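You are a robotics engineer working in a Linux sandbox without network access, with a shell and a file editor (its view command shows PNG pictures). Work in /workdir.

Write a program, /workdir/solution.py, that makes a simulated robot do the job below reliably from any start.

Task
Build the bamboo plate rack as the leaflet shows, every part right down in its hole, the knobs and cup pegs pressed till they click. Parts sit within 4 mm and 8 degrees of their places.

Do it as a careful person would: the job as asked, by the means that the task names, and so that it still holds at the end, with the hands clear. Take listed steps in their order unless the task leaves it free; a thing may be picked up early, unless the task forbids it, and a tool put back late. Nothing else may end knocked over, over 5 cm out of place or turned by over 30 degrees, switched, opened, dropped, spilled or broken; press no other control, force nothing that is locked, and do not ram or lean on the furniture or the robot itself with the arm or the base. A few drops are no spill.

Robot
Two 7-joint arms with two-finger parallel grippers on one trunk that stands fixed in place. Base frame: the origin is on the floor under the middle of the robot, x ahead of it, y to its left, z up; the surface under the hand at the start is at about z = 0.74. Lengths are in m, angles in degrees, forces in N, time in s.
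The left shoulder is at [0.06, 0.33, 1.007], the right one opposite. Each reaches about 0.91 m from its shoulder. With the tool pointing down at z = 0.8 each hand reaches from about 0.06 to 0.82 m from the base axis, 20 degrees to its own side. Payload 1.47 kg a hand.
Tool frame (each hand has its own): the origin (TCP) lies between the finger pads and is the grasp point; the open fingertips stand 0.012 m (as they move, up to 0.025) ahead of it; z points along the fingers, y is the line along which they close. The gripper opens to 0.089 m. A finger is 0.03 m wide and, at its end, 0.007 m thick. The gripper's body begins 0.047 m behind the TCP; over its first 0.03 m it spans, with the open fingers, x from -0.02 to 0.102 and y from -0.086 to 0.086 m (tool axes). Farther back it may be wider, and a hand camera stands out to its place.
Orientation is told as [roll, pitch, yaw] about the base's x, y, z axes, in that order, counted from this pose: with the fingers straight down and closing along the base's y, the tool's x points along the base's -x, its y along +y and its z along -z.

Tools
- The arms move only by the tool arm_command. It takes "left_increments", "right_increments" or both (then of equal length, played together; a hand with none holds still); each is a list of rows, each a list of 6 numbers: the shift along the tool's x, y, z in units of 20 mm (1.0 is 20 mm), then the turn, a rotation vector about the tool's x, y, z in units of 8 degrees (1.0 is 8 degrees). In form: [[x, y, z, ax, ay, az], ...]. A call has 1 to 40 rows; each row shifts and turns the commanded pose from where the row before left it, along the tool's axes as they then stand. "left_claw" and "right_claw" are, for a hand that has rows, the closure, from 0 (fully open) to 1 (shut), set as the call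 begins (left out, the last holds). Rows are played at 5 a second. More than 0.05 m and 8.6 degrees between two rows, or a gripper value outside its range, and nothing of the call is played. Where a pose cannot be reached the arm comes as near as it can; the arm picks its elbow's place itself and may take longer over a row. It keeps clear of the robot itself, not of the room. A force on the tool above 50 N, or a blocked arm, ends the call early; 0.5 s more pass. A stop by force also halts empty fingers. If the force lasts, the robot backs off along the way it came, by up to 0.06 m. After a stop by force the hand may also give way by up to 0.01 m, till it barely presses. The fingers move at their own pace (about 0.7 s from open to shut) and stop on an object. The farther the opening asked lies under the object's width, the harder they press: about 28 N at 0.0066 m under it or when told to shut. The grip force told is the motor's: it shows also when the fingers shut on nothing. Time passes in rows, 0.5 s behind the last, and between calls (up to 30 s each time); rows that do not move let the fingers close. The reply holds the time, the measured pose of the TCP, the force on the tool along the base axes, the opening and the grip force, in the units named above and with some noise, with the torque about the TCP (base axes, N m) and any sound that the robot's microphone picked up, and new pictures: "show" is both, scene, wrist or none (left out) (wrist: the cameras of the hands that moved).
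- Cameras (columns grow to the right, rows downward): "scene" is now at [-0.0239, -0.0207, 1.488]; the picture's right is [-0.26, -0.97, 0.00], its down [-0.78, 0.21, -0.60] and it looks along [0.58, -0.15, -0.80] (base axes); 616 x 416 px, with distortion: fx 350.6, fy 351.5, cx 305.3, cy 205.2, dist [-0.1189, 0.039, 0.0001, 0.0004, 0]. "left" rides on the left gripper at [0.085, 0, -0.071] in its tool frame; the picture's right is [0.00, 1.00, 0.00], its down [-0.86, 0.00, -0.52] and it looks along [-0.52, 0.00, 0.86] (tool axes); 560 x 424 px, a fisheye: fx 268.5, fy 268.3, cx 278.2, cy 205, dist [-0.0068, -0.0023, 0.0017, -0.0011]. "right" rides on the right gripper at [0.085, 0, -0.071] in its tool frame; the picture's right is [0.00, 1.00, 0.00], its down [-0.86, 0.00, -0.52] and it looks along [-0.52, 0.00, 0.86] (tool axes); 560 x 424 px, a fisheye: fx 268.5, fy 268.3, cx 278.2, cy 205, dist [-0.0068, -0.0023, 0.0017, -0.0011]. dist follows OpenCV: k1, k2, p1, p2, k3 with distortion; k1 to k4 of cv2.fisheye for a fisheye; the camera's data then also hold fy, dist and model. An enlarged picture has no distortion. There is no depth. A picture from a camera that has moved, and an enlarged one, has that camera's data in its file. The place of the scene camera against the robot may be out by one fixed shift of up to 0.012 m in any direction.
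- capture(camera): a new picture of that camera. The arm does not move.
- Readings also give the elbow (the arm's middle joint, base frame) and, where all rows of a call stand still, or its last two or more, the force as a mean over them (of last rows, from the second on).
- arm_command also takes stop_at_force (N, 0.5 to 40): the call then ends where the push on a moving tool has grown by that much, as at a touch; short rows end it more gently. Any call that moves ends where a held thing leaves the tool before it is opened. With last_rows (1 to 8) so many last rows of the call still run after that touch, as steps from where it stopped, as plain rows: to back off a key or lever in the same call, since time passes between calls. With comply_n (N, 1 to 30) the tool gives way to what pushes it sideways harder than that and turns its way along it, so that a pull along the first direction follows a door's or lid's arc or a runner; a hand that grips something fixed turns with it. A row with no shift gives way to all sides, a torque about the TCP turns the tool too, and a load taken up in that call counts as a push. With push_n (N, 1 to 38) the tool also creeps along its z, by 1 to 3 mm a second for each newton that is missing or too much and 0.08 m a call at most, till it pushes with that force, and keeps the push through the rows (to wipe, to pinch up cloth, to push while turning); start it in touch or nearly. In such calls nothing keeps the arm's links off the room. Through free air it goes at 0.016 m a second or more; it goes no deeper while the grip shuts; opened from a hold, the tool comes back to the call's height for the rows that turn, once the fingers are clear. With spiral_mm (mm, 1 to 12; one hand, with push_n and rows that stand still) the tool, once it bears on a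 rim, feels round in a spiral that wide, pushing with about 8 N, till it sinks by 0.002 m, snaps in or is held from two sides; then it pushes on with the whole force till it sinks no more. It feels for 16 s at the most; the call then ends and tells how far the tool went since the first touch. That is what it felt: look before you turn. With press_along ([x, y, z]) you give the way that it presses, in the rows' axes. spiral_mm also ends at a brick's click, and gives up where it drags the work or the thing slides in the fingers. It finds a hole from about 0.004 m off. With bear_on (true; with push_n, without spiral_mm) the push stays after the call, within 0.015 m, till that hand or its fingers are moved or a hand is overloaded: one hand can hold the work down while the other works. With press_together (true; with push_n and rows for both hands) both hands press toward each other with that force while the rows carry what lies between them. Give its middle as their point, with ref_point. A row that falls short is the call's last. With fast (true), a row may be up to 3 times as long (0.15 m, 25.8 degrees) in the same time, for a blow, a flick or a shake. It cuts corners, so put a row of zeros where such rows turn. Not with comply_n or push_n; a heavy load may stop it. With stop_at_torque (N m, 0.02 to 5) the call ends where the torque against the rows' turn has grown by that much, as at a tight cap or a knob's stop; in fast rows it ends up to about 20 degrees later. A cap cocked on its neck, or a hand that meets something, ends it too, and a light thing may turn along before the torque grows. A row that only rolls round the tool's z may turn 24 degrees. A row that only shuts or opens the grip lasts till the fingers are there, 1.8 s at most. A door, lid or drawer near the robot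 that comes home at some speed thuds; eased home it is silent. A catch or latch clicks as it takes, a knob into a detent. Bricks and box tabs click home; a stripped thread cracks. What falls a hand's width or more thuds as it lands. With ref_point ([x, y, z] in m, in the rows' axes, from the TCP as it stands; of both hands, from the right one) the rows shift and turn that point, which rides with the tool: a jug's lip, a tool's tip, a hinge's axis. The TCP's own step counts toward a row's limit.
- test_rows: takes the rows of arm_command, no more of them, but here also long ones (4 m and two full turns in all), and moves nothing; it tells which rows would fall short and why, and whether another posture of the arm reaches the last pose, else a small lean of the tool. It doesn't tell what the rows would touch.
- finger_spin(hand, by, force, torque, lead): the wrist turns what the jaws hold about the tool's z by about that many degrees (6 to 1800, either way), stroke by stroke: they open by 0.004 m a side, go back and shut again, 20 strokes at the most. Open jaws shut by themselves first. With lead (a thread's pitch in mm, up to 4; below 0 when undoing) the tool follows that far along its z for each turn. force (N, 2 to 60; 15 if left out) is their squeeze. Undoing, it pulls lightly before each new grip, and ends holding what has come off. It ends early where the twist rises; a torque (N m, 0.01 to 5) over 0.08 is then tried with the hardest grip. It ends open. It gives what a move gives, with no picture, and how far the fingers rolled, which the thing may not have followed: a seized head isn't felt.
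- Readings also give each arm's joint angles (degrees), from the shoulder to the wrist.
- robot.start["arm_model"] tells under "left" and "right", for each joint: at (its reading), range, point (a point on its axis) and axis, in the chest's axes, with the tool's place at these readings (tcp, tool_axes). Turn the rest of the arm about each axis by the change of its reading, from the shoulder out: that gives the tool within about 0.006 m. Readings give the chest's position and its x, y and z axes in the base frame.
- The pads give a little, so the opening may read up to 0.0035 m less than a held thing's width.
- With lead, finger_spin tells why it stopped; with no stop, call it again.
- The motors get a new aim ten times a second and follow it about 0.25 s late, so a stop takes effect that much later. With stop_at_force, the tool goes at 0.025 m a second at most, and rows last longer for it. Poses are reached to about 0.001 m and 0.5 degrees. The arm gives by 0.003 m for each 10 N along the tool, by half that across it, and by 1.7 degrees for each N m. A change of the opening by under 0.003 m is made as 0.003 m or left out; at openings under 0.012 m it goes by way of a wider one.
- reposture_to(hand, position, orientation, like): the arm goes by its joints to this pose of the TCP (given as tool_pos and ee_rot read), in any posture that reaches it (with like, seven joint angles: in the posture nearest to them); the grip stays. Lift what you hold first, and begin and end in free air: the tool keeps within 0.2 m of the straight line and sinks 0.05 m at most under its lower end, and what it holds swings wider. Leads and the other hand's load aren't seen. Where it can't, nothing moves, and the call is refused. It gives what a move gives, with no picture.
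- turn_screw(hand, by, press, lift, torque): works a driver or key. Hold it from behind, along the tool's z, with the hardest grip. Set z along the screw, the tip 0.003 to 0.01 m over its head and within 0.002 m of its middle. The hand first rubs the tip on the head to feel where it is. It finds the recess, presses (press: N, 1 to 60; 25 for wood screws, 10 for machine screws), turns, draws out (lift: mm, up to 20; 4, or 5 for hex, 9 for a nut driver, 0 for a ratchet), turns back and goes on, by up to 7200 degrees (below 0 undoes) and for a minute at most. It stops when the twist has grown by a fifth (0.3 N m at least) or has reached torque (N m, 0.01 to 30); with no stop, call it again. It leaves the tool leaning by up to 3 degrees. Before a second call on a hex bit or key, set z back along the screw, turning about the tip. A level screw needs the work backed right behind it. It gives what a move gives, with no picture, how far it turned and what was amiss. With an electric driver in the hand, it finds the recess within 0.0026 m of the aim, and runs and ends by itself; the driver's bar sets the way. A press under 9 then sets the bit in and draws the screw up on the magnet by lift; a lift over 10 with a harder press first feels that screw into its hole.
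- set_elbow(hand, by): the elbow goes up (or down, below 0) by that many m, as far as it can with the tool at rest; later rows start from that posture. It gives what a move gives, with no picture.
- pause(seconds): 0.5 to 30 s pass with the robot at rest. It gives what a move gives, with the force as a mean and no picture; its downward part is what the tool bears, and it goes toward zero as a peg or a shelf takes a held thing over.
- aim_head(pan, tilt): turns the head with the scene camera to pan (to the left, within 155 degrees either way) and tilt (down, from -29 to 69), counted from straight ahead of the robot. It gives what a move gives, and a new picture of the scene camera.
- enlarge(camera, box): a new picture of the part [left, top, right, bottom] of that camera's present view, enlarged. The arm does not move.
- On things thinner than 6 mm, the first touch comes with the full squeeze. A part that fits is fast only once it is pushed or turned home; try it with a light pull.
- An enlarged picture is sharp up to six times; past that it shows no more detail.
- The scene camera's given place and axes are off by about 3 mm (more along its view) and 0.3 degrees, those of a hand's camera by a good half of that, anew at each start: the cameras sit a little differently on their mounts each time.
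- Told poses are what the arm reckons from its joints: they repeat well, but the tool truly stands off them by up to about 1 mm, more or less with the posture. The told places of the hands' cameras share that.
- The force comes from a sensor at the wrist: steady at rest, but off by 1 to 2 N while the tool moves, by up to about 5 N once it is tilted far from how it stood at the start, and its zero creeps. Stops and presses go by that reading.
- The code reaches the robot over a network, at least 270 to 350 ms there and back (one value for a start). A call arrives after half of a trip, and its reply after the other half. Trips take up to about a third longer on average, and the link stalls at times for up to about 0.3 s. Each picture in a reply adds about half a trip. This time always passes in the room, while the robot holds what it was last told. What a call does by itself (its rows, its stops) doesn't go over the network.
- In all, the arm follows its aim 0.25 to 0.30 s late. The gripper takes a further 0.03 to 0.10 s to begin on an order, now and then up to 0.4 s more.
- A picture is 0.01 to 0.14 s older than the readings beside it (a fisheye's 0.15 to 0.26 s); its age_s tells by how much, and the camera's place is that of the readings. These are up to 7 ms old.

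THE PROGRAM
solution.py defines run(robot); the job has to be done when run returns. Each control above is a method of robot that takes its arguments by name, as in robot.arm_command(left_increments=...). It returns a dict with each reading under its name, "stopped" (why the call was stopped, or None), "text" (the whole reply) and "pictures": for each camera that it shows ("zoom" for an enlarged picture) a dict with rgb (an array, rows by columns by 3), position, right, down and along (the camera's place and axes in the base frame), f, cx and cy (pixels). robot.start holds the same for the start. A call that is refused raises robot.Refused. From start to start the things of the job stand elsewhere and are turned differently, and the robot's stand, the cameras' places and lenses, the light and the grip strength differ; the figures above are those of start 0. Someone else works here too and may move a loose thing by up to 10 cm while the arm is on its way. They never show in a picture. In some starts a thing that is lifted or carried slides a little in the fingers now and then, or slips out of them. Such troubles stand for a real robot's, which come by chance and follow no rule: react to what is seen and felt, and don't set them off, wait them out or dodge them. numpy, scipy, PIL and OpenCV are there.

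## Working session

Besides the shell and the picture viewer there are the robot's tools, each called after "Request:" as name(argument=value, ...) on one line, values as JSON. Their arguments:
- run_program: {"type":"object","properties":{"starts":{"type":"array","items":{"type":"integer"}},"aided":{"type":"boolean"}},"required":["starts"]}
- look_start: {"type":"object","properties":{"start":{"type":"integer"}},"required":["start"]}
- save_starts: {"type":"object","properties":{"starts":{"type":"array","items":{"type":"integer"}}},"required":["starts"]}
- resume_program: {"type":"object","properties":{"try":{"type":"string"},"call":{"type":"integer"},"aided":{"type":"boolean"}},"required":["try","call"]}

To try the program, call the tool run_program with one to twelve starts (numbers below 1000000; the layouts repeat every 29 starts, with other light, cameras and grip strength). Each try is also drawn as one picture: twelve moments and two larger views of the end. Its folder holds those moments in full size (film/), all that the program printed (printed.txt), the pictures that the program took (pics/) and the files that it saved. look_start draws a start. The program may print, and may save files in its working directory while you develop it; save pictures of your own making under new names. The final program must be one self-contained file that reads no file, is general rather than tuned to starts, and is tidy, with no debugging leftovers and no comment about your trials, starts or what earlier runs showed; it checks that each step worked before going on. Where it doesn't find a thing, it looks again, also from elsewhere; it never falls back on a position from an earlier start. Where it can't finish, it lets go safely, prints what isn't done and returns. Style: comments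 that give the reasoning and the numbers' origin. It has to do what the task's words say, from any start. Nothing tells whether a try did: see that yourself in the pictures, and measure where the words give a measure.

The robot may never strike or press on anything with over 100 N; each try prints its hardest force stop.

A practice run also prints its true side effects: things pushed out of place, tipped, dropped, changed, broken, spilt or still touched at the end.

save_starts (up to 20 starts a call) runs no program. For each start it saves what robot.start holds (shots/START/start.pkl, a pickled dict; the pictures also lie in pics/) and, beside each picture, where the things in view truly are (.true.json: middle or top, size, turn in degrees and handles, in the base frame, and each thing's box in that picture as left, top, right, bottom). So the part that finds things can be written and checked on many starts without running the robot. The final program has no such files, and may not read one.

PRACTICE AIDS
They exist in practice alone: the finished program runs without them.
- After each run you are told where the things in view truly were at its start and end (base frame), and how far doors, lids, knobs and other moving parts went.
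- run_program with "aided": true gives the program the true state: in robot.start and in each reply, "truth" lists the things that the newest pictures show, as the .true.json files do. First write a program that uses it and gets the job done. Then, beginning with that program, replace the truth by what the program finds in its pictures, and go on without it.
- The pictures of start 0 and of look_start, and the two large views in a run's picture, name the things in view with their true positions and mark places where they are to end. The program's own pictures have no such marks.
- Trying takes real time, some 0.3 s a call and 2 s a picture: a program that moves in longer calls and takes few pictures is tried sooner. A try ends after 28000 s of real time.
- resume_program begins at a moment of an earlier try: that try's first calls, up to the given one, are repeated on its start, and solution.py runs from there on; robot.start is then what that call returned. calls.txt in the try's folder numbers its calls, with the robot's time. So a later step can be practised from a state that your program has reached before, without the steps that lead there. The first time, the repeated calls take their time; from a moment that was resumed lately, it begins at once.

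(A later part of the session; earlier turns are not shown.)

Request:
run_program(starts=[126,127,128,129,130,131,132,133,134,135,136,137])

```text
start 126: the program ran to its end; ended at 904 s after 463 calls; force stops 0; side effects: none; picture: runs/060_start126/film.png
truly, at the start (base frame, m): plate rack frame middle [0.575, 0.015, 0.758], turned -87.0 degrees; plate hoop middle [0.482, 0.302, 0.791], turned 9.0 degrees; plate hoop middle [0.522, 0.308, 0.791], turned 9.0 degrees; plate hoop middle [0.562, 0.314, 0.791], turned 9.0 degrees; plate hoop middle [0.601, 0.32, 0.791], turned 9.0 degrees; plate hoop middle [0.641, 0.326, 0.791], turned 9.0 degrees; plate hoop middle [0.68, 0.332, 0.791], turned 9.0 degrees; plate hoop middle [0.72, 0.339, 0.791], turned 9.0 degrees; cup rail middle [0.406, 0.034, 0.748], turned -84.0 degrees; rack post middle [0.65, -0.205, 0.813], turned -90.0 degrees; rack post middle [0.65, -0.265, 0.813], turned -90.0 degrees; spoon pot middle [0.433, -0.354, 0.782], turned -40.0 degrees; post knob middle [0.398, -0.191, 0.751], turned 70.0 degrees; post knob middle [0.433, -0.257, 0.751], turned 14.0 degrees; cup peg middle [0.59, -0.205, 0.787], turned -90.0 degrees; cup peg middle [0.59, -0.265, 0.787], turned -90.0 degrees
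truly, at the end (base frame, m): plate rack frame middle [0.575, 0.015, 0.758], turned -87.0 degrees; plate hoop middle [0.548, -0.057, 0.807], turned 93.0 degrees; plate hoop middle [0.546, -0.021, 0.807], turned -87.0 degrees; plate hoop middle [0.545, 0.015, 0.807], turned -87.0 degrees; plate hoop middle [0.543, 0.049, 0.807], turned -87.0 degrees; plate hoop middle [0.541, 0.087, 0.807], turned 93.0 degrees; plate hoop middle [0.538, 0.123, 0.807], turned -87.0 degrees; plate hoop middle [0.537, 0.157, 0.807], turned -87.0 degrees; cup rail middle [0.646, 0.018, 0.876], turned -87.0 degrees; rack post middle [0.654, -0.132, 0.825], turned -147.0 degrees; rack post middle [0.638, 0.168, 0.825], turned -72.0 degrees; spoon pot middle [0.552, -0.115, 0.802], turned 54.0 degrees; post knob middle [0.638, 0.168, 0.895], turned -151.0 degrees; post knob middle [0.654, -0.132, 0.895], turned 17.0 degrees; cup peg middle [0.648, -0.013, 0.911], turned -87.0 degrees; cup peg middle [0.651, -0.075, 0.911], turned -87.0 degrees
The rack is built.

start 127: the program ran to its end; ended at 900 s after 433 calls; force stops 0; side effects: none; picture: runs/060_start127/film.png
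truly, at the start (base frame, m): plate rack frame middle [0.537, -0.017, 0.758], turned -93.0 degrees; plate hoop middle [0.394, 0.259, 0.791], turned 8.0 degrees; plate hoop middle [0.433, 0.265, 0.791], turned 8.0 degrees; plate hoop middle [0.473, 0.271, 0.791], turned 8.0 degrees; plate hoop middle [0.512, 0.277, 0.791], turned 8.0 degrees; plate hoop middle [0.552, 0.282, 0.791], turned 8.0 degrees; plate hoop middle [0.592, 0.288, 0.791], turned 8.0 degrees; plate hoop middle [0.631, 0.294, 0.791], turned 8.0 degrees; cup rail middle [0.361, 0.022, 0.748], turned -73.0 degrees; rack post middle [0.557, -0.266, 0.813], turned -72.0 degrees; rack post middle [0.576, -0.323, 0.813], turned -72.0 degrees; spoon pot middle [0.344, -0.311, 0.782], turned 107.0 degrees; post knob middle [0.334, -0.203, 0.751], turned -49.0 degrees; post knob middle [0.415, -0.43, 0.751], turned 71.0 degrees; cup peg middle [0.5, -0.284, 0.787], turned -72.0 degrees; cup peg middle [0.518, -0.342, 0.787], turned -72.0 degrees
truly, at the end (base frame, m): plate rack frame middle [0.537, -0.017, 0.758], turned -94.0 degrees; plate hoop middle [0.503, -0.085, 0.807], turned 87.0 degrees; plate hoop middle [0.506, -0.049, 0.807], turned -93.0 degrees; plate hoop middle [0.508, -0.013, 0.807], turned -93.0 degrees; plate hoop middle [0.51, 0.023, 0.807], turned -93.0 degrees; plate hoop middle [0.512, 0.059, 0.807], turned 86.0 degrees; plate hoop middle [0.514, 0.095, 0.807], turned -93.0 degrees; plate hoop middle [0.516, 0.131, 0.807], turned -94.0 degrees; cup rail middle [0.609, -0.022, 0.876], turned -93.0 degrees; rack post middle [0.618, 0.128, 0.825], turned -32.0 degrees; rack post middle [0.6, -0.171, 0.825], turned -122.0 degrees; spoon pot middle [0.5, -0.143, 0.802], turned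 -62.0 degrees; post knob middle [0.6, -0.171, 0.895], turned -142.0 degrees; post knob middle [0.618, 0.128, 0.895], turned 55.0 degrees; cup peg middle [0.603, -0.115, 0.911], turned 28.0 degrees; cup peg middle [0.607, -0.053, 0.911], turned 29.0 degrees
The rack is built.

start 128: the program ran to its end; ended at 1151 s after 526 calls; force stops 0; side effects: none; picture: runs/060_start128/film.png
truly, at the start (base frame, m): plate rack frame middle [0.502, -0.093, 0.758], turned -86.0 degrees; plate hoop middle [0.364, 0.17, 0.791], turned -3.0 degrees; plate hoop middle [0.404, 0.169, 0.791], turned -3.0 degrees; plate hoop middle [0.444, 0.167, 0.791], turned -3.0 degrees; plate hoop middle [0.484, 0.165, 0.791], turned -3.0 degrees; plate hoop middle [0.524, 0.163, 0.791], turned -3.0 degrees; plate hoop middle [0.564, 0.162, 0.791], turned -3.0 degrees; plate hoop middle [0.604, 0.16, 0.791], turned -3.0 degrees; cup rail middle [0.295, -0.159, 0.748], turned -85.0 degrees; rack post middle [0.545, -0.382, 0.813], turned -76.0 degrees; rack post middle [0.56, -0.44, 0.813], turned -76.0 degrees; spoon pot middle [0.699, -0.462, 0.782], turned -77.0 degrees; post knob middle [0.416, -0.312, 0.751], turned 31.0 degrees; post knob middle [0.361, -0.457, 0.751], turned -31.0 degrees; cup peg middle [0.487, -0.397, 0.787], turned -76.0 degrees; cup peg middle [0.502, -0.455, 0.787], turned -76.0 degrees
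truly, at the end (base frame, m): plate rack frame middle [0.502, -0.093, 0.758], turned -86.0 degrees; plate hoop middle [0.477, -0.165, 0.807], turned 94.0 degrees; plate hoop middle [0.475, -0.129, 0.807], turned -86.0 degrees; plate hoop middle [0.471, -0.093, 0.807], turned -86.0 degrees; plate hoop middle [0.469, -0.057, 0.807], turned -86.0 degrees; plate hoop middle [0.467, -0.021, 0.807], turned -86.0 degrees; plate hoop middle [0.464, 0.015, 0.807], turned -86.0 degrees; plate hoop middle [0.461, 0.051, 0.807], turned -86.0 degrees; cup rail middle [0.574, -0.088, 0.876], turned -86.0 degrees; rack post middle [0.585, -0.237, 0.825], turned -129.0 degrees; rack post middle [0.562, 0.062, 0.825], turned -29.0 degrees; spoon pot middle [0.481, -0.223, 0.802], turned -57.0 degrees; post knob middle [0.562, 0.062, 0.895], turned 97.0 degrees; post knob middle [0.585, -0.237, 0.895], turned -72.0 degrees; cup peg middle [0.581, -0.181, 0.911], turned -38.0 degrees; cup peg middle [0.576, -0.119, 0.911], turned 22.0 degrees
Trying again: the cup rail isn't where it was.
Trying again: the hoop has slipped out of the fingers.
The rack is built.

start 129: the program ran to its end; ended at 906 s after 435 calls; force stops 0; side effects: none; picture: runs/060_start129/film.png
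truly, at the start (base frame, m): plate rack frame middle [0.59, -0.026, 0.758], turned -98.0 degrees; plate hoop middle [0.454, 0.23, 0.791], turned 12.0 degrees; plate hoop middle [0.493, 0.238, 0.791], turned 12.0 degrees; plate hoop middle [0.532, 0.246, 0.791], turned 12.0 degrees; plate hoop middle [0.572, 0.254, 0.791], turned 12.0 degrees; plate hoop middle [0.611, 0.262, 0.791], turned 12.0 degrees; plate hoop middle [0.65, 0.27, 0.791], turned 12.0 degrees; plate hoop middle [0.689, 0.279, 0.791], turned 12.0 degrees; cup rail middle [0.435, -0.047, 0.748], turned -93.0 degrees; rack post middle [0.655, -0.266, 0.813], turned -93.0 degrees; rack post middle [0.653, -0.326, 0.813], turned -93.0 degrees; spoon pot middle [0.479, -0.48, 0.782], turned -135.0 degrees; post knob middle [0.403, -0.259, 0.751], turned 38.0 degrees; post knob middle [0.48, -0.409, 0.751], turned -132.0 degrees; cup peg middle [0.595, -0.264, 0.787], turned -93.0 degrees; cup peg middle [0.593, -0.324, 0.787], turned -93.0 degrees
truly, at the end (base frame, m): plate rack frame middle [0.59, -0.026, 0.758], turned -98.0 degrees; plate hoop middle [0.551, -0.091, 0.807], turned -98.0 degrees; plate hoop middle [0.556, -0.057, 0.807], turned -98.0 degrees; plate hoop middle [0.561, -0.019, 0.807], turned 82.0 degrees; plate hoop middle [0.566, 0.016, 0.807], turned 82.0 degrees; plate hoop middle [0.571, 0.052, 0.807], turned 82.0 degrees; plate hoop middle [0.575, 0.088, 0.807], turned -98.0 degrees; plate hoop middle [0.58, 0.123, 0.807], turned -98.0 degrees; cup rail middle [0.662, -0.036, 0.876], turned -98.0 degrees; rack post middle [0.642, -0.184, 0.825], turned -158.0 degrees; rack post middle [0.681, 0.113, 0.825], turned -84.0 degrees; spoon pot middle [0.544, -0.148, 0.802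], turned -38.0 degrees; post knob middle [0.681, 0.113, 0.895], turned -179.0 degrees; post knob middle [0.642, -0.184, 0.895], turned -95.0 degrees; cup peg middle [0.658, -0.067, 0.911], turned -98.0 degrees; cup peg middle [0.649, -0.128, 0.911], turned -98.0 degrees
The rack is built.

start 130: the program ran to its end; ended at 866 s after 429 calls; force stops 0; side effects: none; picture: runs/060_start130/film.png
truly, at the start (base frame, m): plate rack frame middle [0.564, -0.098, 0.758], turned -97.0 degrees; plate hoop middle [0.395, 0.199, 0.791], turned -4.0 degrees; plate hoop middle [0.435, 0.196, 0.791], turned -4.0 degrees; plate hoop middle [0.475, 0.193, 0.791], turned -4.0 degrees; plate hoop middle [0.515, 0.191, 0.791], turned -4.0 degrees; plate hoop middle [0.555, 0.188, 0.791], turned -4.0 degrees; plate hoop middle [0.595, 0.185, 0.791], turned -4.0 degrees; plate hoop middle [0.635, 0.182, 0.791], turned -4.0 degrees; cup rail middle [0.415, -0.151, 0.748], turned -91.0 degrees; rack post middle [0.643, -0.4, 0.813], turned -92.0 degrees; rack post middle [0.641, -0.46, 0.813], turned -92.0 degrees; spoon pot middle [0.427, -0.502, 0.782], turned -150.0 degrees; post knob middle [0.561, -0.334, 0.751], turned 77.0 degrees; post knob middle [0.489, -0.325, 0.751], turned -78.0 degrees; cup peg middle [0.583, -0.398, 0.787], turned -92.0 degrees; cup peg middle [0.581, -0.457, 0.787], turned -92.0 degrees
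truly, at the end (base frame, m): plate rack frame middle [0.564, -0.098, 0.758], turned -97.0 degrees; plate hoop middle [0.525, -0.164, 0.807], turned -97.0 degrees; plate hoop middle [0.53, -0.128, 0.807], turned -97.0 degrees; plate hoop middle [0.534, -0.092, 0.807], turned -97.0 degrees; plate hoop middle [0.539, -0.056, 0.807], turned -97.0 degrees; plate hoop middle [0.543, -0.021, 0.807], turned -97.0 degrees; plate hoop middle [0.547, 0.013, 0.807], turned -97.0 degrees; plate hoop middle [0.552, 0.051, 0.807], turned -97.0 degrees; cup rail middle [0.635, -0.107, 0.876], turned -97.0 degrees; rack post middle [0.653, 0.042, 0.825], turned -37.0 degrees; rack post middle [0.617, -0.256, 0.825], turned -7.0 degrees; spoon pot middle [0.519, -0.222, 0.802], turned -96.0 degrees; post knob middle [0.617, -0.256, 0.895], turned -155.0 degrees; post knob middle [0.653, 0.042, 0.895], turned -54.0 degrees; cup peg middle [0.624, -0.2, 0.911], turned 23.0 degrees; cup peg middle [0.639, -0.077, 0.911], turned 23.0 degrees
The rack is built.

start 131: the program ran to its end; ended at 1021 s after 470 calls; force stops 0; side effects: none; picture: runs/060_start131/film.png
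truly, at the start (base frame, m): plate rack frame middle [0.51, 0.028, 0.758], turned -96.0 degrees; plate hoop middle [0.439, 0.313, 0.791], turned 2.0 degrees; plate hoop middle [0.479, 0.315, 0.791], turned 2.0 degrees; plate hoop middle [0.519, 0.316, 0.791], turned 2.0 degrees; plate hoop middle [0.559, 0.317, 0.791], turned 2.0 degrees; plate hoop middle [0.599, 0.318, 0.791], turned 2.0 degrees; plate hoop middle [0.639, 0.319, 0.791], turned 2.0 degrees; plate hoop middle [0.679, 0.32, 0.791], turned 2.0 degrees; cup rail middle [0.346, 0.03, 0.748], turned -92.0 degrees; rack post middle [0.56, -0.21, 0.813], turned -83.0 degrees; rack post middle [0.567, -0.27, 0.813], turned -83.0 degrees; spoon pot middle [0.403, -0.379, 0.782], turned -15.0 degrees; post knob middle [0.375, -0.222, 0.751], turned -83.0 degrees; post knob middle [0.375, -0.287, 0.751], turned 145.0 degrees; cup peg middle [0.5, -0.217, 0.787], turned -83.0 degrees; cup peg middle [0.507, -0.276, 0.787], turned -83.0 degrees
truly, at the end (base frame, m): plate rack frame middle [0.509, 0.028, 0.758], turned -96.0 degrees; plate hoop middle [0.471, -0.038, 0.807], turned 84.0 degrees; plate hoop middle [0.475, -0.003, 0.807], turned -96.0 degrees; plate hoop middle [0.479, 0.033, 0.807], turned -96.0 degrees; plate hoop middle [0.483, 0.069, 0.807], turned 84.0 degrees; plate hoop middle [0.487, 0.105, 0.807], turned 84.0 degrees; plate hoop middle [0.491, 0.14, 0.807], turned -96.0 degrees; plate hoop middle [0.494, 0.176, 0.807], turned -96.0 degrees; cup rail middle [0.58, 0.02, 0.876], turned -96.0 degrees; rack post middle [0.564, -0.129, 0.825], turned -7.0 degrees; rack post middle [0.596, 0.169, 0.825], turned -67.0 degrees; spoon pot middle [0.466, -0.096, 0.802], turned 62.0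 degrees; post knob middle [0.596, 0.169, 0.895], turned -56.0 degrees; post knob middle [0.564, -0.129, 0.895], turned 156.0 degrees; cup peg middle [0.584, 0.051, 0.911], turned -82.0 degrees; cup peg middle [0.57, -0.072, 0.911], turned 26.0 degrees
Trying again: the pot isn't where it was.
The rack is built.

start 132: the program ran to its end; ended at 937 s after 451 calls; force stops 0; side effects: none; picture: runs/060_start132/film.png
truly, at the start (base frame, m): plate rack frame middle [0.483, -0.003, 0.758], turned -77.0 degrees; plate hoop middle [0.311, 0.257, 0.791], turned 2.0 degrees; plate hoop middle [0.351, 0.259, 0.791], turned 2.0 degrees; plate hoop middle [0.391, 0.26, 0.791], turned 2.0 degrees; plate hoop middle [0.431, 0.261, 0.791], turned 2.0 degrees; plate hoop middle [0.471, 0.262, 0.791], turned 2.0 degrees; plate hoop middle [0.511, 0.263, 0.791], turned 2.0 degrees; plate hoop middle [0.551, 0.265, 0.791], turned 2.0 degrees; cup rail middle [0.31, 0.008, 0.748], turned -93.0 degrees; rack post middle [0.562, -0.248, 0.813], turned -86.0 degrees; rack post middle [0.566, -0.308, 0.813], turned -86.0 degrees; spoon pot middle [0.306, -0.355, 0.782], turned 64.0 degrees; post knob middle [0.296, -0.204, 0.751], turned -92.0 degrees; post knob middle [0.473, -0.393, 0.751], turned 108.0 degrees; cup peg middle [0.502, -0.252, 0.787], turned -86.0 degrees; cup peg middle [0.506, -0.312, 0.787], turned -86.0 degrees
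truly, at the end (base frame, m): plate rack frame middle [0.482, -0.003, 0.758], turned -77.0 degrees; plate hoop middle [0.461, -0.042, 0.807], turned 103.0 degrees; plate hoop middle [0.469, -0.078, 0.807], turned 103.0 degrees; plate hoop middle [0.452, -0.007, 0.807], turned -77.0 degrees; plate hoop middle [0.444, 0.026, 0.807], turned -77.0 degrees; plate hoop middle [0.436, 0.063, 0.807], turned -77.0 degrees; plate hoop middle [0.419, 0.133, 0.807], turned 103.0 degrees; plate hoop middle [0.428, 0.098, 0.807], turned 103.0 degrees; cup rail middle [0.552, 0.012, 0.876], turned -77.0 degrees; rack post middle [0.586, -0.133, 0.825], turned -75.0 degrees; rack post middle [0.518, 0.159, 0.825], turned -119.0 degrees; spoon pot middle [0.482, -0.134, 0.802], turned -28.0 degrees; post knob middle [0.586, -0.133, 0.895], turned -2.0 degrees; post knob middle [0.518, 0.159, 0.895], turned 63.0 degrees; cup peg middle [0.545, 0.043, 0.911], turned -75.0 degrees; cup peg middle [0.573, -0.078, 0.911], turned -90.0 degrees
The rack is built.

start 133: the program ran to its end; ended at 885 s after 436 calls; force stops 0; side effects: none; picture: runs/060_start133/film.png
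truly, at the start (base frame, m): plate rack frame middle [0.533, -0.056, 0.758], turned -80.0 degrees; plate hoop middle [0.426, 0.205, 0.791], turned 4.0 degrees; plate hoop middle [0.466, 0.208, 0.791], turned 4.0 degrees; plate hoop middle [0.506, 0.211, 0.791], turned 4.0 degrees; plate hoop middle [0.546, 0.214, 0.791], turned 4.0 degrees; plate hoop middle [0.585, 0.217, 0.791], turned 4.0 degrees; plate hoop middle [0.625, 0.22, 0.791], turned 4.0 degrees; plate hoop middle [0.665, 0.223, 0.791], turned 4.0 degrees; cup rail middle [0.366, -0.045, 0.748], turned -94.0 degrees; rack post middle [0.598, -0.315, 0.813], turned -90.0 degrees; rack post middle [0.599, -0.375, 0.813], turned -90.0 degrees; spoon pot middle [0.353, -0.456, 0.782], turned -93.0 degrees; post knob middle [0.347, -0.32, 0.751], turned 127.0 degrees; post knob middle [0.394, -0.326, 0.751], turned -102.0 degrees; cup peg middle [0.538, -0.316, 0.787], turned -90.0 degrees; cup peg middle [0.539, -0.376, 0.787], turned -90.0 degrees
truly, at the end (base frame, m): plate rack frame middle [0.534, -0.056, 0.758], turned -80.0 degrees; plate hoop middle [0.517, -0.13, 0.807], turned -80.0 degrees; plate hoop middle [0.51, -0.095, 0.807], turned -80.0 degrees; plate hoop middle [0.504, -0.059, 0.807], turned -80.0 degrees; plate hoop middle [0.497, -0.024, 0.807], turned -80.0 degrees; plate hoop middle [0.491, 0.011, 0.807], turned -79.0 degrees; plate hoop middle [0.484, 0.047, 0.807], turned -80.0 degrees; plate hoop middle [0.478, 0.082, 0.807], turned -80.0 degrees; cup rail middle [0.604, -0.043, 0.876], turned -80.0 degrees; rack post middle [0.577, 0.104, 0.825], turned -34.0 degrees; rack post middle [0.631, -0.191, 0.825], turned -139.0 degrees; spoon pot middle [0.528, -0.187, 0.802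], turned 97.0 degrees; post knob middle [0.631, -0.191, 0.895], turned -42.0 degrees; post knob middle [0.577, 0.104, 0.895], turned -63.0 degrees; cup peg middle [0.621, -0.135, 0.911], turned -94.0 degrees; cup peg middle [0.599, -0.013, 0.911], turned 41.0 degrees
The rack is built.

start 134: the program ran to its end; ended at 892 s after 438 calls; force stops 0; side effects: none; picture: runs/060_start134/film.png
truly, at the start (base frame, m): plate rack frame middle [0.512, -0.033, 0.758], turned -89.0 degrees; plate hoop middle [0.296, 0.294, 0.791], turned -1.0 degrees; plate hoop middle [0.336, 0.293, 0.791], turned -1.0 degrees; plate hoop middle [0.376, 0.293, 0.791], turned -1.0 degrees; plate hoop middle [0.416, 0.292, 0.791], turned -1.0 degrees; plate hoop middle [0.456, 0.291, 0.791], turned -1.0 degrees; plate hoop middle [0.496, 0.29, 0.791], turned -1.0 degrees; plate hoop middle [0.536, 0.289, 0.791], turned -1.0 degrees; cup rail middle [0.325, -0.038, 0.748], turned -89.0 degrees; rack post middle [0.544, -0.253, 0.813], turned -91.0 degrees; rack post middle [0.543, -0.313, 0.813], turned -91.0 degrees; spoon pot middle [0.595, -0.409, 0.782], turned 95.0 degrees; post knob middle [0.373, -0.078, 0.751], turned -107.0 degrees; post knob middle [0.34, -0.33, 0.751], turned 11.0 degrees; cup peg middle [0.484, -0.252, 0.787], turned -91.0 degrees; cup peg middle [0.483, -0.312, 0.787], turned -91.0 degrees
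truly, at the end (base frame, m): plate rack frame middle [0.511, -0.033, 0.758], turned -89.0 degrees; plate hoop middle [0.482, -0.067, 0.807], turned 91.0 degrees; plate hoop middle [0.483, -0.103, 0.807], turned 91.0 degrees; plate hoop middle [0.481, -0.031, 0.807], turned -89.0 degrees; plate hoop middle [0.481, 0.005, 0.807], turned -89.0 degrees; plate hoop middle [0.48, 0.041, 0.807], turned -89.0 degrees; plate hoop middle [0.479, 0.077, 0.807], turned -89.0 degrees; plate hoop middle [0.479, 0.113, 0.807], turned -89.0 degrees; cup rail middle [0.583, -0.031, 0.876], turned -89.0 degrees; rack post middle [0.586, -0.181, 0.825], turned -88.0 degrees; rack post middle [0.58, 0.119, 0.825], turned -58.0 degrees; spoon pot middle [0.484, -0.161, 0.802], turned 140.0 degrees; post knob middle [0.58, 0.119, 0.895], turned -105.0 degrees; post knob middle [0.586, -0.181, 0.895], turned -169.0 degrees; cup peg middle [0.584, -0.062, 0.911], turned -88.0 degrees; cup peg middle [0.585, -0.124, 0.911], turned -88.0 degrees
The rack is built.

start 135: the program ran to its end; ended at 974 s after 462 calls; force stops 0; side effects: none; picture: runs/060_start135/film.png
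truly, at the start (base frame, m): plate rack frame middle [0.501, 0.045, 0.758], turned -84.0 degrees; plate hoop middle [0.384, 0.327, 0.791], turned 5.0 degrees; plate hoop middle [0.424, 0.331, 0.791], turned 5.0 degrees; plate hoop middle [0.464, 0.335, 0.791], turned 5.0 degrees; plate hoop middle [0.504, 0.338, 0.791], turned 5.0 degrees; plate hoop middle [0.543, 0.342, 0.791], turned 5.0 degrees; plate hoop middle [0.583, 0.346, 0.791], turned 5.0 degrees; plate hoop middle [0.623, 0.35, 0.791], turned 5.0 degrees; cup rail middle [0.292, 0.021, 0.748], turned -89.0 degrees; rack post middle [0.554, -0.227, 0.813], turned -77.0 degrees; rack post middle [0.568, -0.285, 0.813], turned -77.0 degrees; spoon pot middle [0.353, -0.428, 0.782], turned -176.0 degrees; post knob middle [0.369, -0.189, 0.751], turned 46.0 degrees; post knob middle [0.271, -0.282, 0.751], turned 5.0 degrees; cup peg middle [0.496, -0.241, 0.787], turned -77.0 degrees; cup peg middle [0.509, -0.299, 0.787], turned -77.0 degrees
truly, at the end (base frame, m): plate rack frame middle [0.501, 0.045, 0.758], turned -84.0 degrees; plate hoop middle [0.478, -0.027, 0.807], turned 96.0 degrees; plate hoop middle [0.474, 0.009, 0.807], turned -85.0 degrees; plate hoop middle [0.471, 0.045, 0.807], turned -84.0 degrees; plate hoop middle [0.468, 0.081, 0.807], turned -84.0 degrees; plate hoop middle [0.464, 0.116, 0.807], turned -84.0 degrees; plate hoop middle [0.46, 0.152, 0.807], turned -84.0 degrees; plate hoop middle [0.457, 0.188, 0.807], turned -84.0 degrees; cup rail middle [0.572, 0.052, 0.876], turned -84.0 degrees; rack post middle [0.558, 0.201, 0.825], turned -24.0 degrees; rack post middle [0.587, -0.097, 0.825], turned -129.0 degrees; spoon pot middle [0.484, -0.085, 0.802], turned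 160.0 degrees; post knob middle [0.558, 0.201, 0.895], turned 111.0 degrees; post knob middle [0.587, -0.097, 0.895], turned -114.0 degrees; cup peg middle [0.581, -0.041, 0.911], turned 37.0 degrees; cup peg middle [0.575, 0.021, 0.911], turned 37.0 degrees
The rack is built.

start 136: the program ran to its end; ended at 942 s after 461 calls; force stops 0; side effects: none; picture: runs/060_start136/film.png
truly, at the start (base frame, m): plate rack frame middle [0.643, 0.042, 0.758], turned -91.0 degrees; plate hoop middle [0.514, 0.336, 0.791], turned -4.0 degrees; plate hoop middle [0.554, 0.333, 0.791], turned -4.0 degrees; plate hoop middle [0.593, 0.33, 0.791], turned -4.0 degrees; plate hoop middle [0.633, 0.327, 0.791], turned -4.0 degrees; plate hoop middle [0.673, 0.324, 0.791], turned -4.0 degrees; plate hoop middle [0.713, 0.321, 0.791], turned -4.0 degrees; plate hoop middle [0.753, 0.318, 0.791], turned -4.0 degrees; cup rail middle [0.481, -0.016, 0.748], turned 99.0 degrees; rack post middle [0.701, -0.184, 0.813], turned -89.0 degrees; rack post middle [0.703, -0.244, 0.813], turned -89.0 degrees; spoon pot middle [0.648, -0.328, 0.782], turned -61.0 degrees; post knob middle [0.484, -0.233, 0.751], turned -111.0 degrees; post knob middle [0.559, -0.336, 0.751], turned -7.0 degrees; cup peg middle [0.642, -0.185, 0.787], turned -89.0 degrees; cup peg middle [0.643, -0.245, 0.787], turned -89.0 degrees
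truly, at the end (base frame, m): plate rack frame middle [0.643, 0.042, 0.758], turned -91.0 degrees; plate hoop middle [0.611, -0.027, 0.807], turned -91.0 degrees; plate hoop middle [0.612, 0.009, 0.807], turned -91.0 degrees; plate hoop middle [0.613, 0.045, 0.807], turned -92.0 degrees; plate hoop middle [0.614, 0.08, 0.807], turned 88.0 degrees; plate hoop middle [0.615, 0.117, 0.807], turned 89.0 degrees; plate hoop middle [0.615, 0.153, 0.807], turned -91.0 degrees; plate hoop middle [0.616, 0.189, 0.807], turned -91.0 degrees; cup rail middle [0.715, 0.039, 0.876], turned 89.0 degrees; rack post middle [0.719, 0.19, 0.825], turned -90.0 degrees; rack post middle [0.711, -0.11, 0.825], turned -142.0 degrees; spoon pot middle [0.611, -0.086, 0.802], turned -32.0 degrees; post knob middle [0.719, 0.19, 0.895], turned 8.0 degrees; post knob middle [0.711, -0.11, 0.895], turned -55.0 degrees; cup peg middle [0.713, -0.054, 0.911], turned -89.0 degrees; cup peg middle [0.715, 0.008, 0.911], turned -90.0 degrees
The rack is built.

start 137: the program ran to its end; ended at 930 s after 443 calls; force stops 0; side effects: none; picture: runs/060_start137/film.png
truly, at the start (base frame, m): plate rack frame middle [0.492, 0.035, 0.758], turned -95.0 degrees; plate hoop middle [0.311, 0.325, 0.791], turned 0.0 degrees; plate hoop middle [0.351, 0.325, 0.791], turned 0.0 degrees; plate hoop middle [0.391, 0.325, 0.791], turned 0.0 degrees; plate hoop middle [0.431, 0.325, 0.791], turned 0.0 degrees; plate hoop middle [0.471, 0.325, 0.791], turned 0.0 degrees; plate hoop middle [0.511, 0.325, 0.791], turned 0.0 degrees; plate hoop middle [0.551, 0.325, 0.791], turned 0.0 degrees; cup rail middle [0.341, 0.025, 0.748], turned -92.0 degrees; rack post middle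 [0.559, -0.227, 0.813], turned -99.0 degrees; rack post middle [0.55, -0.287, 0.813], turned -99.0 degrees; spoon pot middle [0.333, -0.247, 0.782], turned 150.0 degrees; post knob middle [0.288, -0.042, 0.751], turned -68.0 degrees; post knob middle [0.282, -0.142, 0.751], turned -174.0 degrees; cup peg middle [0.499, -0.218, 0.787], turned -99.0 degrees; cup peg middle [0.49, -0.278, 0.787], turned -99.0 degrees
truly, at the end (base frame, m): plate rack frame middle [0.492, 0.035, 0.758], turned -95.0 degrees; plate hoop middle [0.459, 0.003, 0.807], turned 86.0 degrees; plate hoop middle [0.456, -0.032, 0.807], turned -95.0 degrees; plate hoop middle [0.462, 0.038, 0.807], turned -95.0 degrees; plate hoop middle [0.465, 0.075, 0.807], turned 85.0 degrees; plate hoop middle [0.468, 0.111, 0.807], turned 85.0 degrees; plate hoop middle [0.471, 0.147, 0.807], turned -94.0 degrees; plate hoop middle [0.474, 0.183, 0.807], turned -94.0 degrees; cup rail middle [0.563, 0.028, 0.876], turned -95.0 degrees; rack post middle [0.551, -0.121, 0.825], turned -18.0 degrees; rack post middle [0.576, 0.178, 0.825], turned -63.0 degrees; spoon pot middle [0.452, -0.09, 0.802], turned 56.0 degrees; post knob middle [0.576, 0.178, 0.895], turned 57.0 degrees; post knob middle [0.551, -0.121, 0.895], turned -136.0 degrees; cup peg middle [0.561, -0.003, 0.911], turned -81.0 degrees; cup peg middle [0.556, -0.064, 0.911], turned -93.0 degrees
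The rack is built.
```

```bash
cd /workdir && python3 - <<'E'
import cv2,numpy as np,glob
ims=[]
for s in range(126,138):
    f=sorted(glob.glob(f'runs/060_start{s}/film/11_*'))[0];im=cv2.imread(f)
    im=cv2.resize(im[40:280,130:500],None,fx=1.35,fy=1.35,interpolation=cv2.INTER_CUBIC);cv2.putText(im,str(s),(5,25),0,.8,(0,0,255),2);ims.append(im)
cv2.imwrite('v/a.png',np.vstack([np.hstack(ims[k:k+3]) for k in range(0,12,3)]))
E
md5sum solution.py runs/060_start137/solution.py
```

```text
10e23f54ed9ea31b491ddb4db6affe64  solution.py
10e23f54ed9ea31b491ddb4db6affe64  runs/060_start137/solution.py
```

View /workdir/v/a.png

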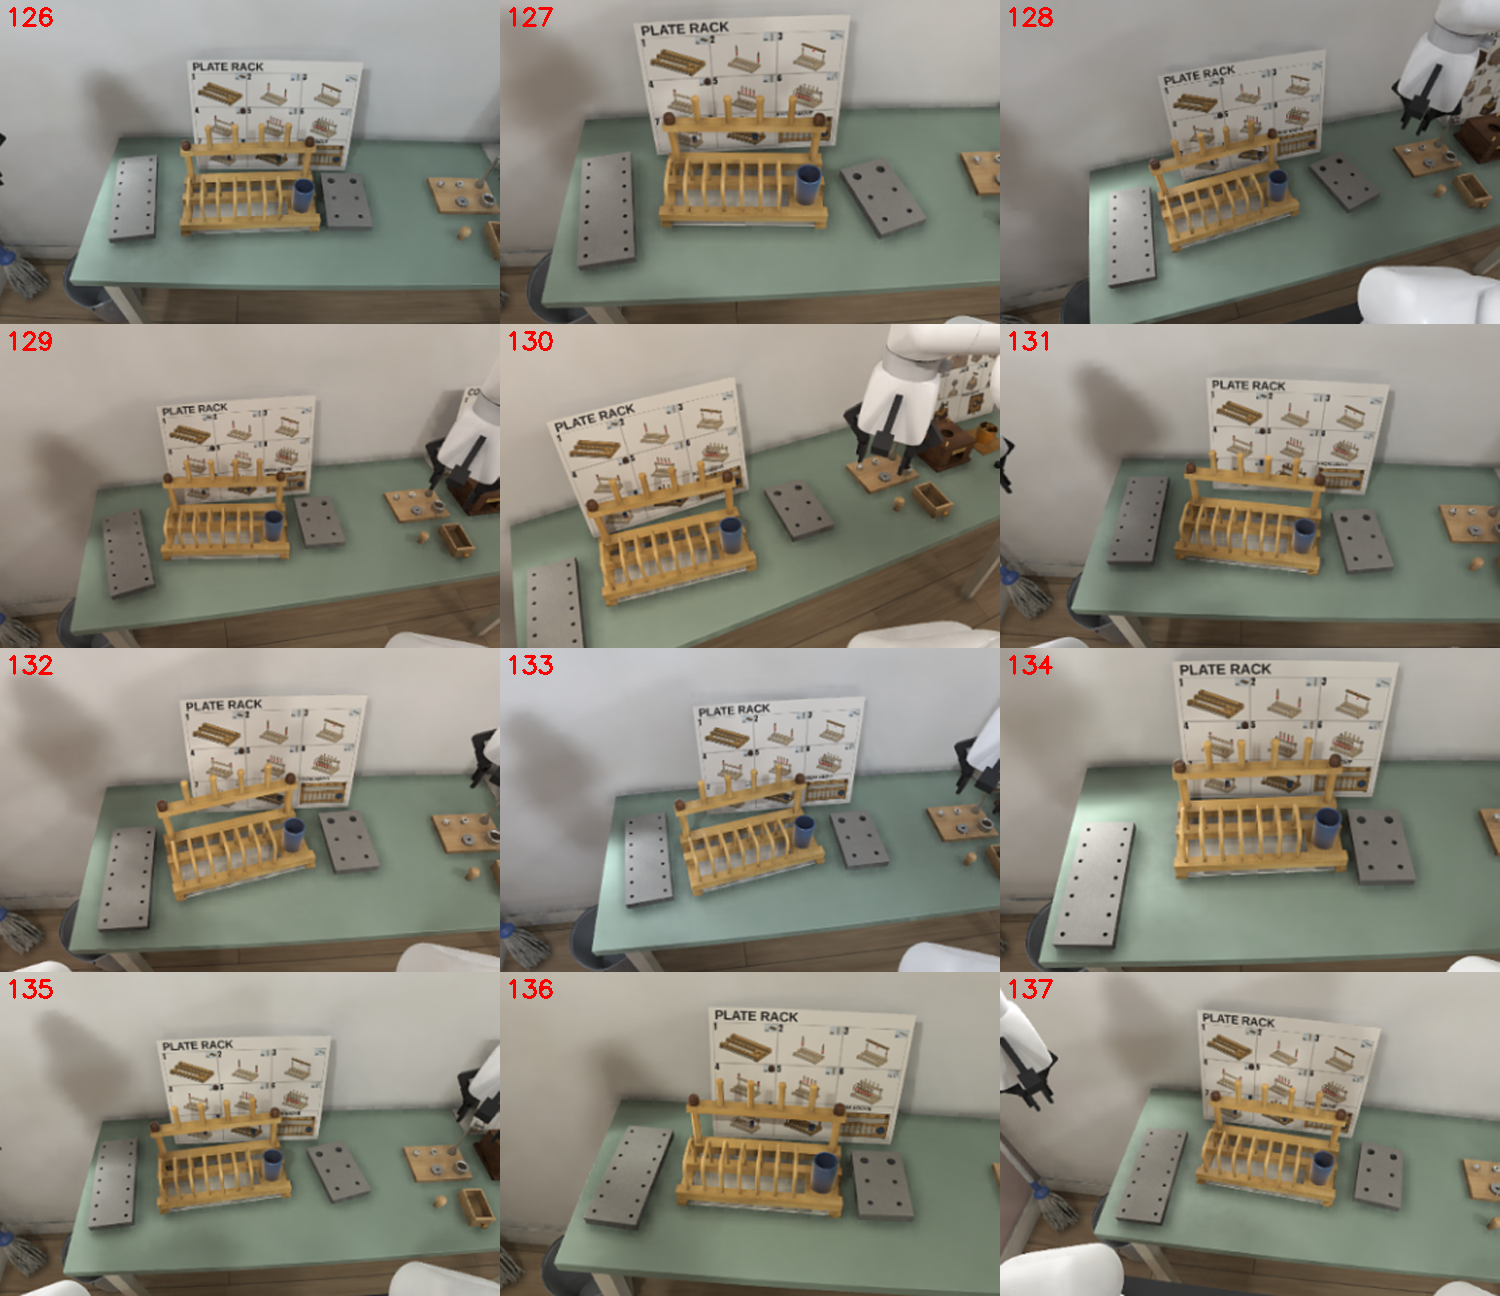

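```bash
cd /workdir && md5sum solution.py final_candidate4.py && python3 -c "import ast;ast.parse(open('solution.py').read());print('parses')" && grep -nE "open\(|pickle|truth|imwrite|imread|np\.save|np\.load" solution.py | head; wc -l solution.py
```

```text
10e23f54ed9ea31b491ddb4db6affe64  solution.py
10e23f54ed9ea31b491ddb4db6affe64  final_candidate4.py
parses
2066 solution.py
```

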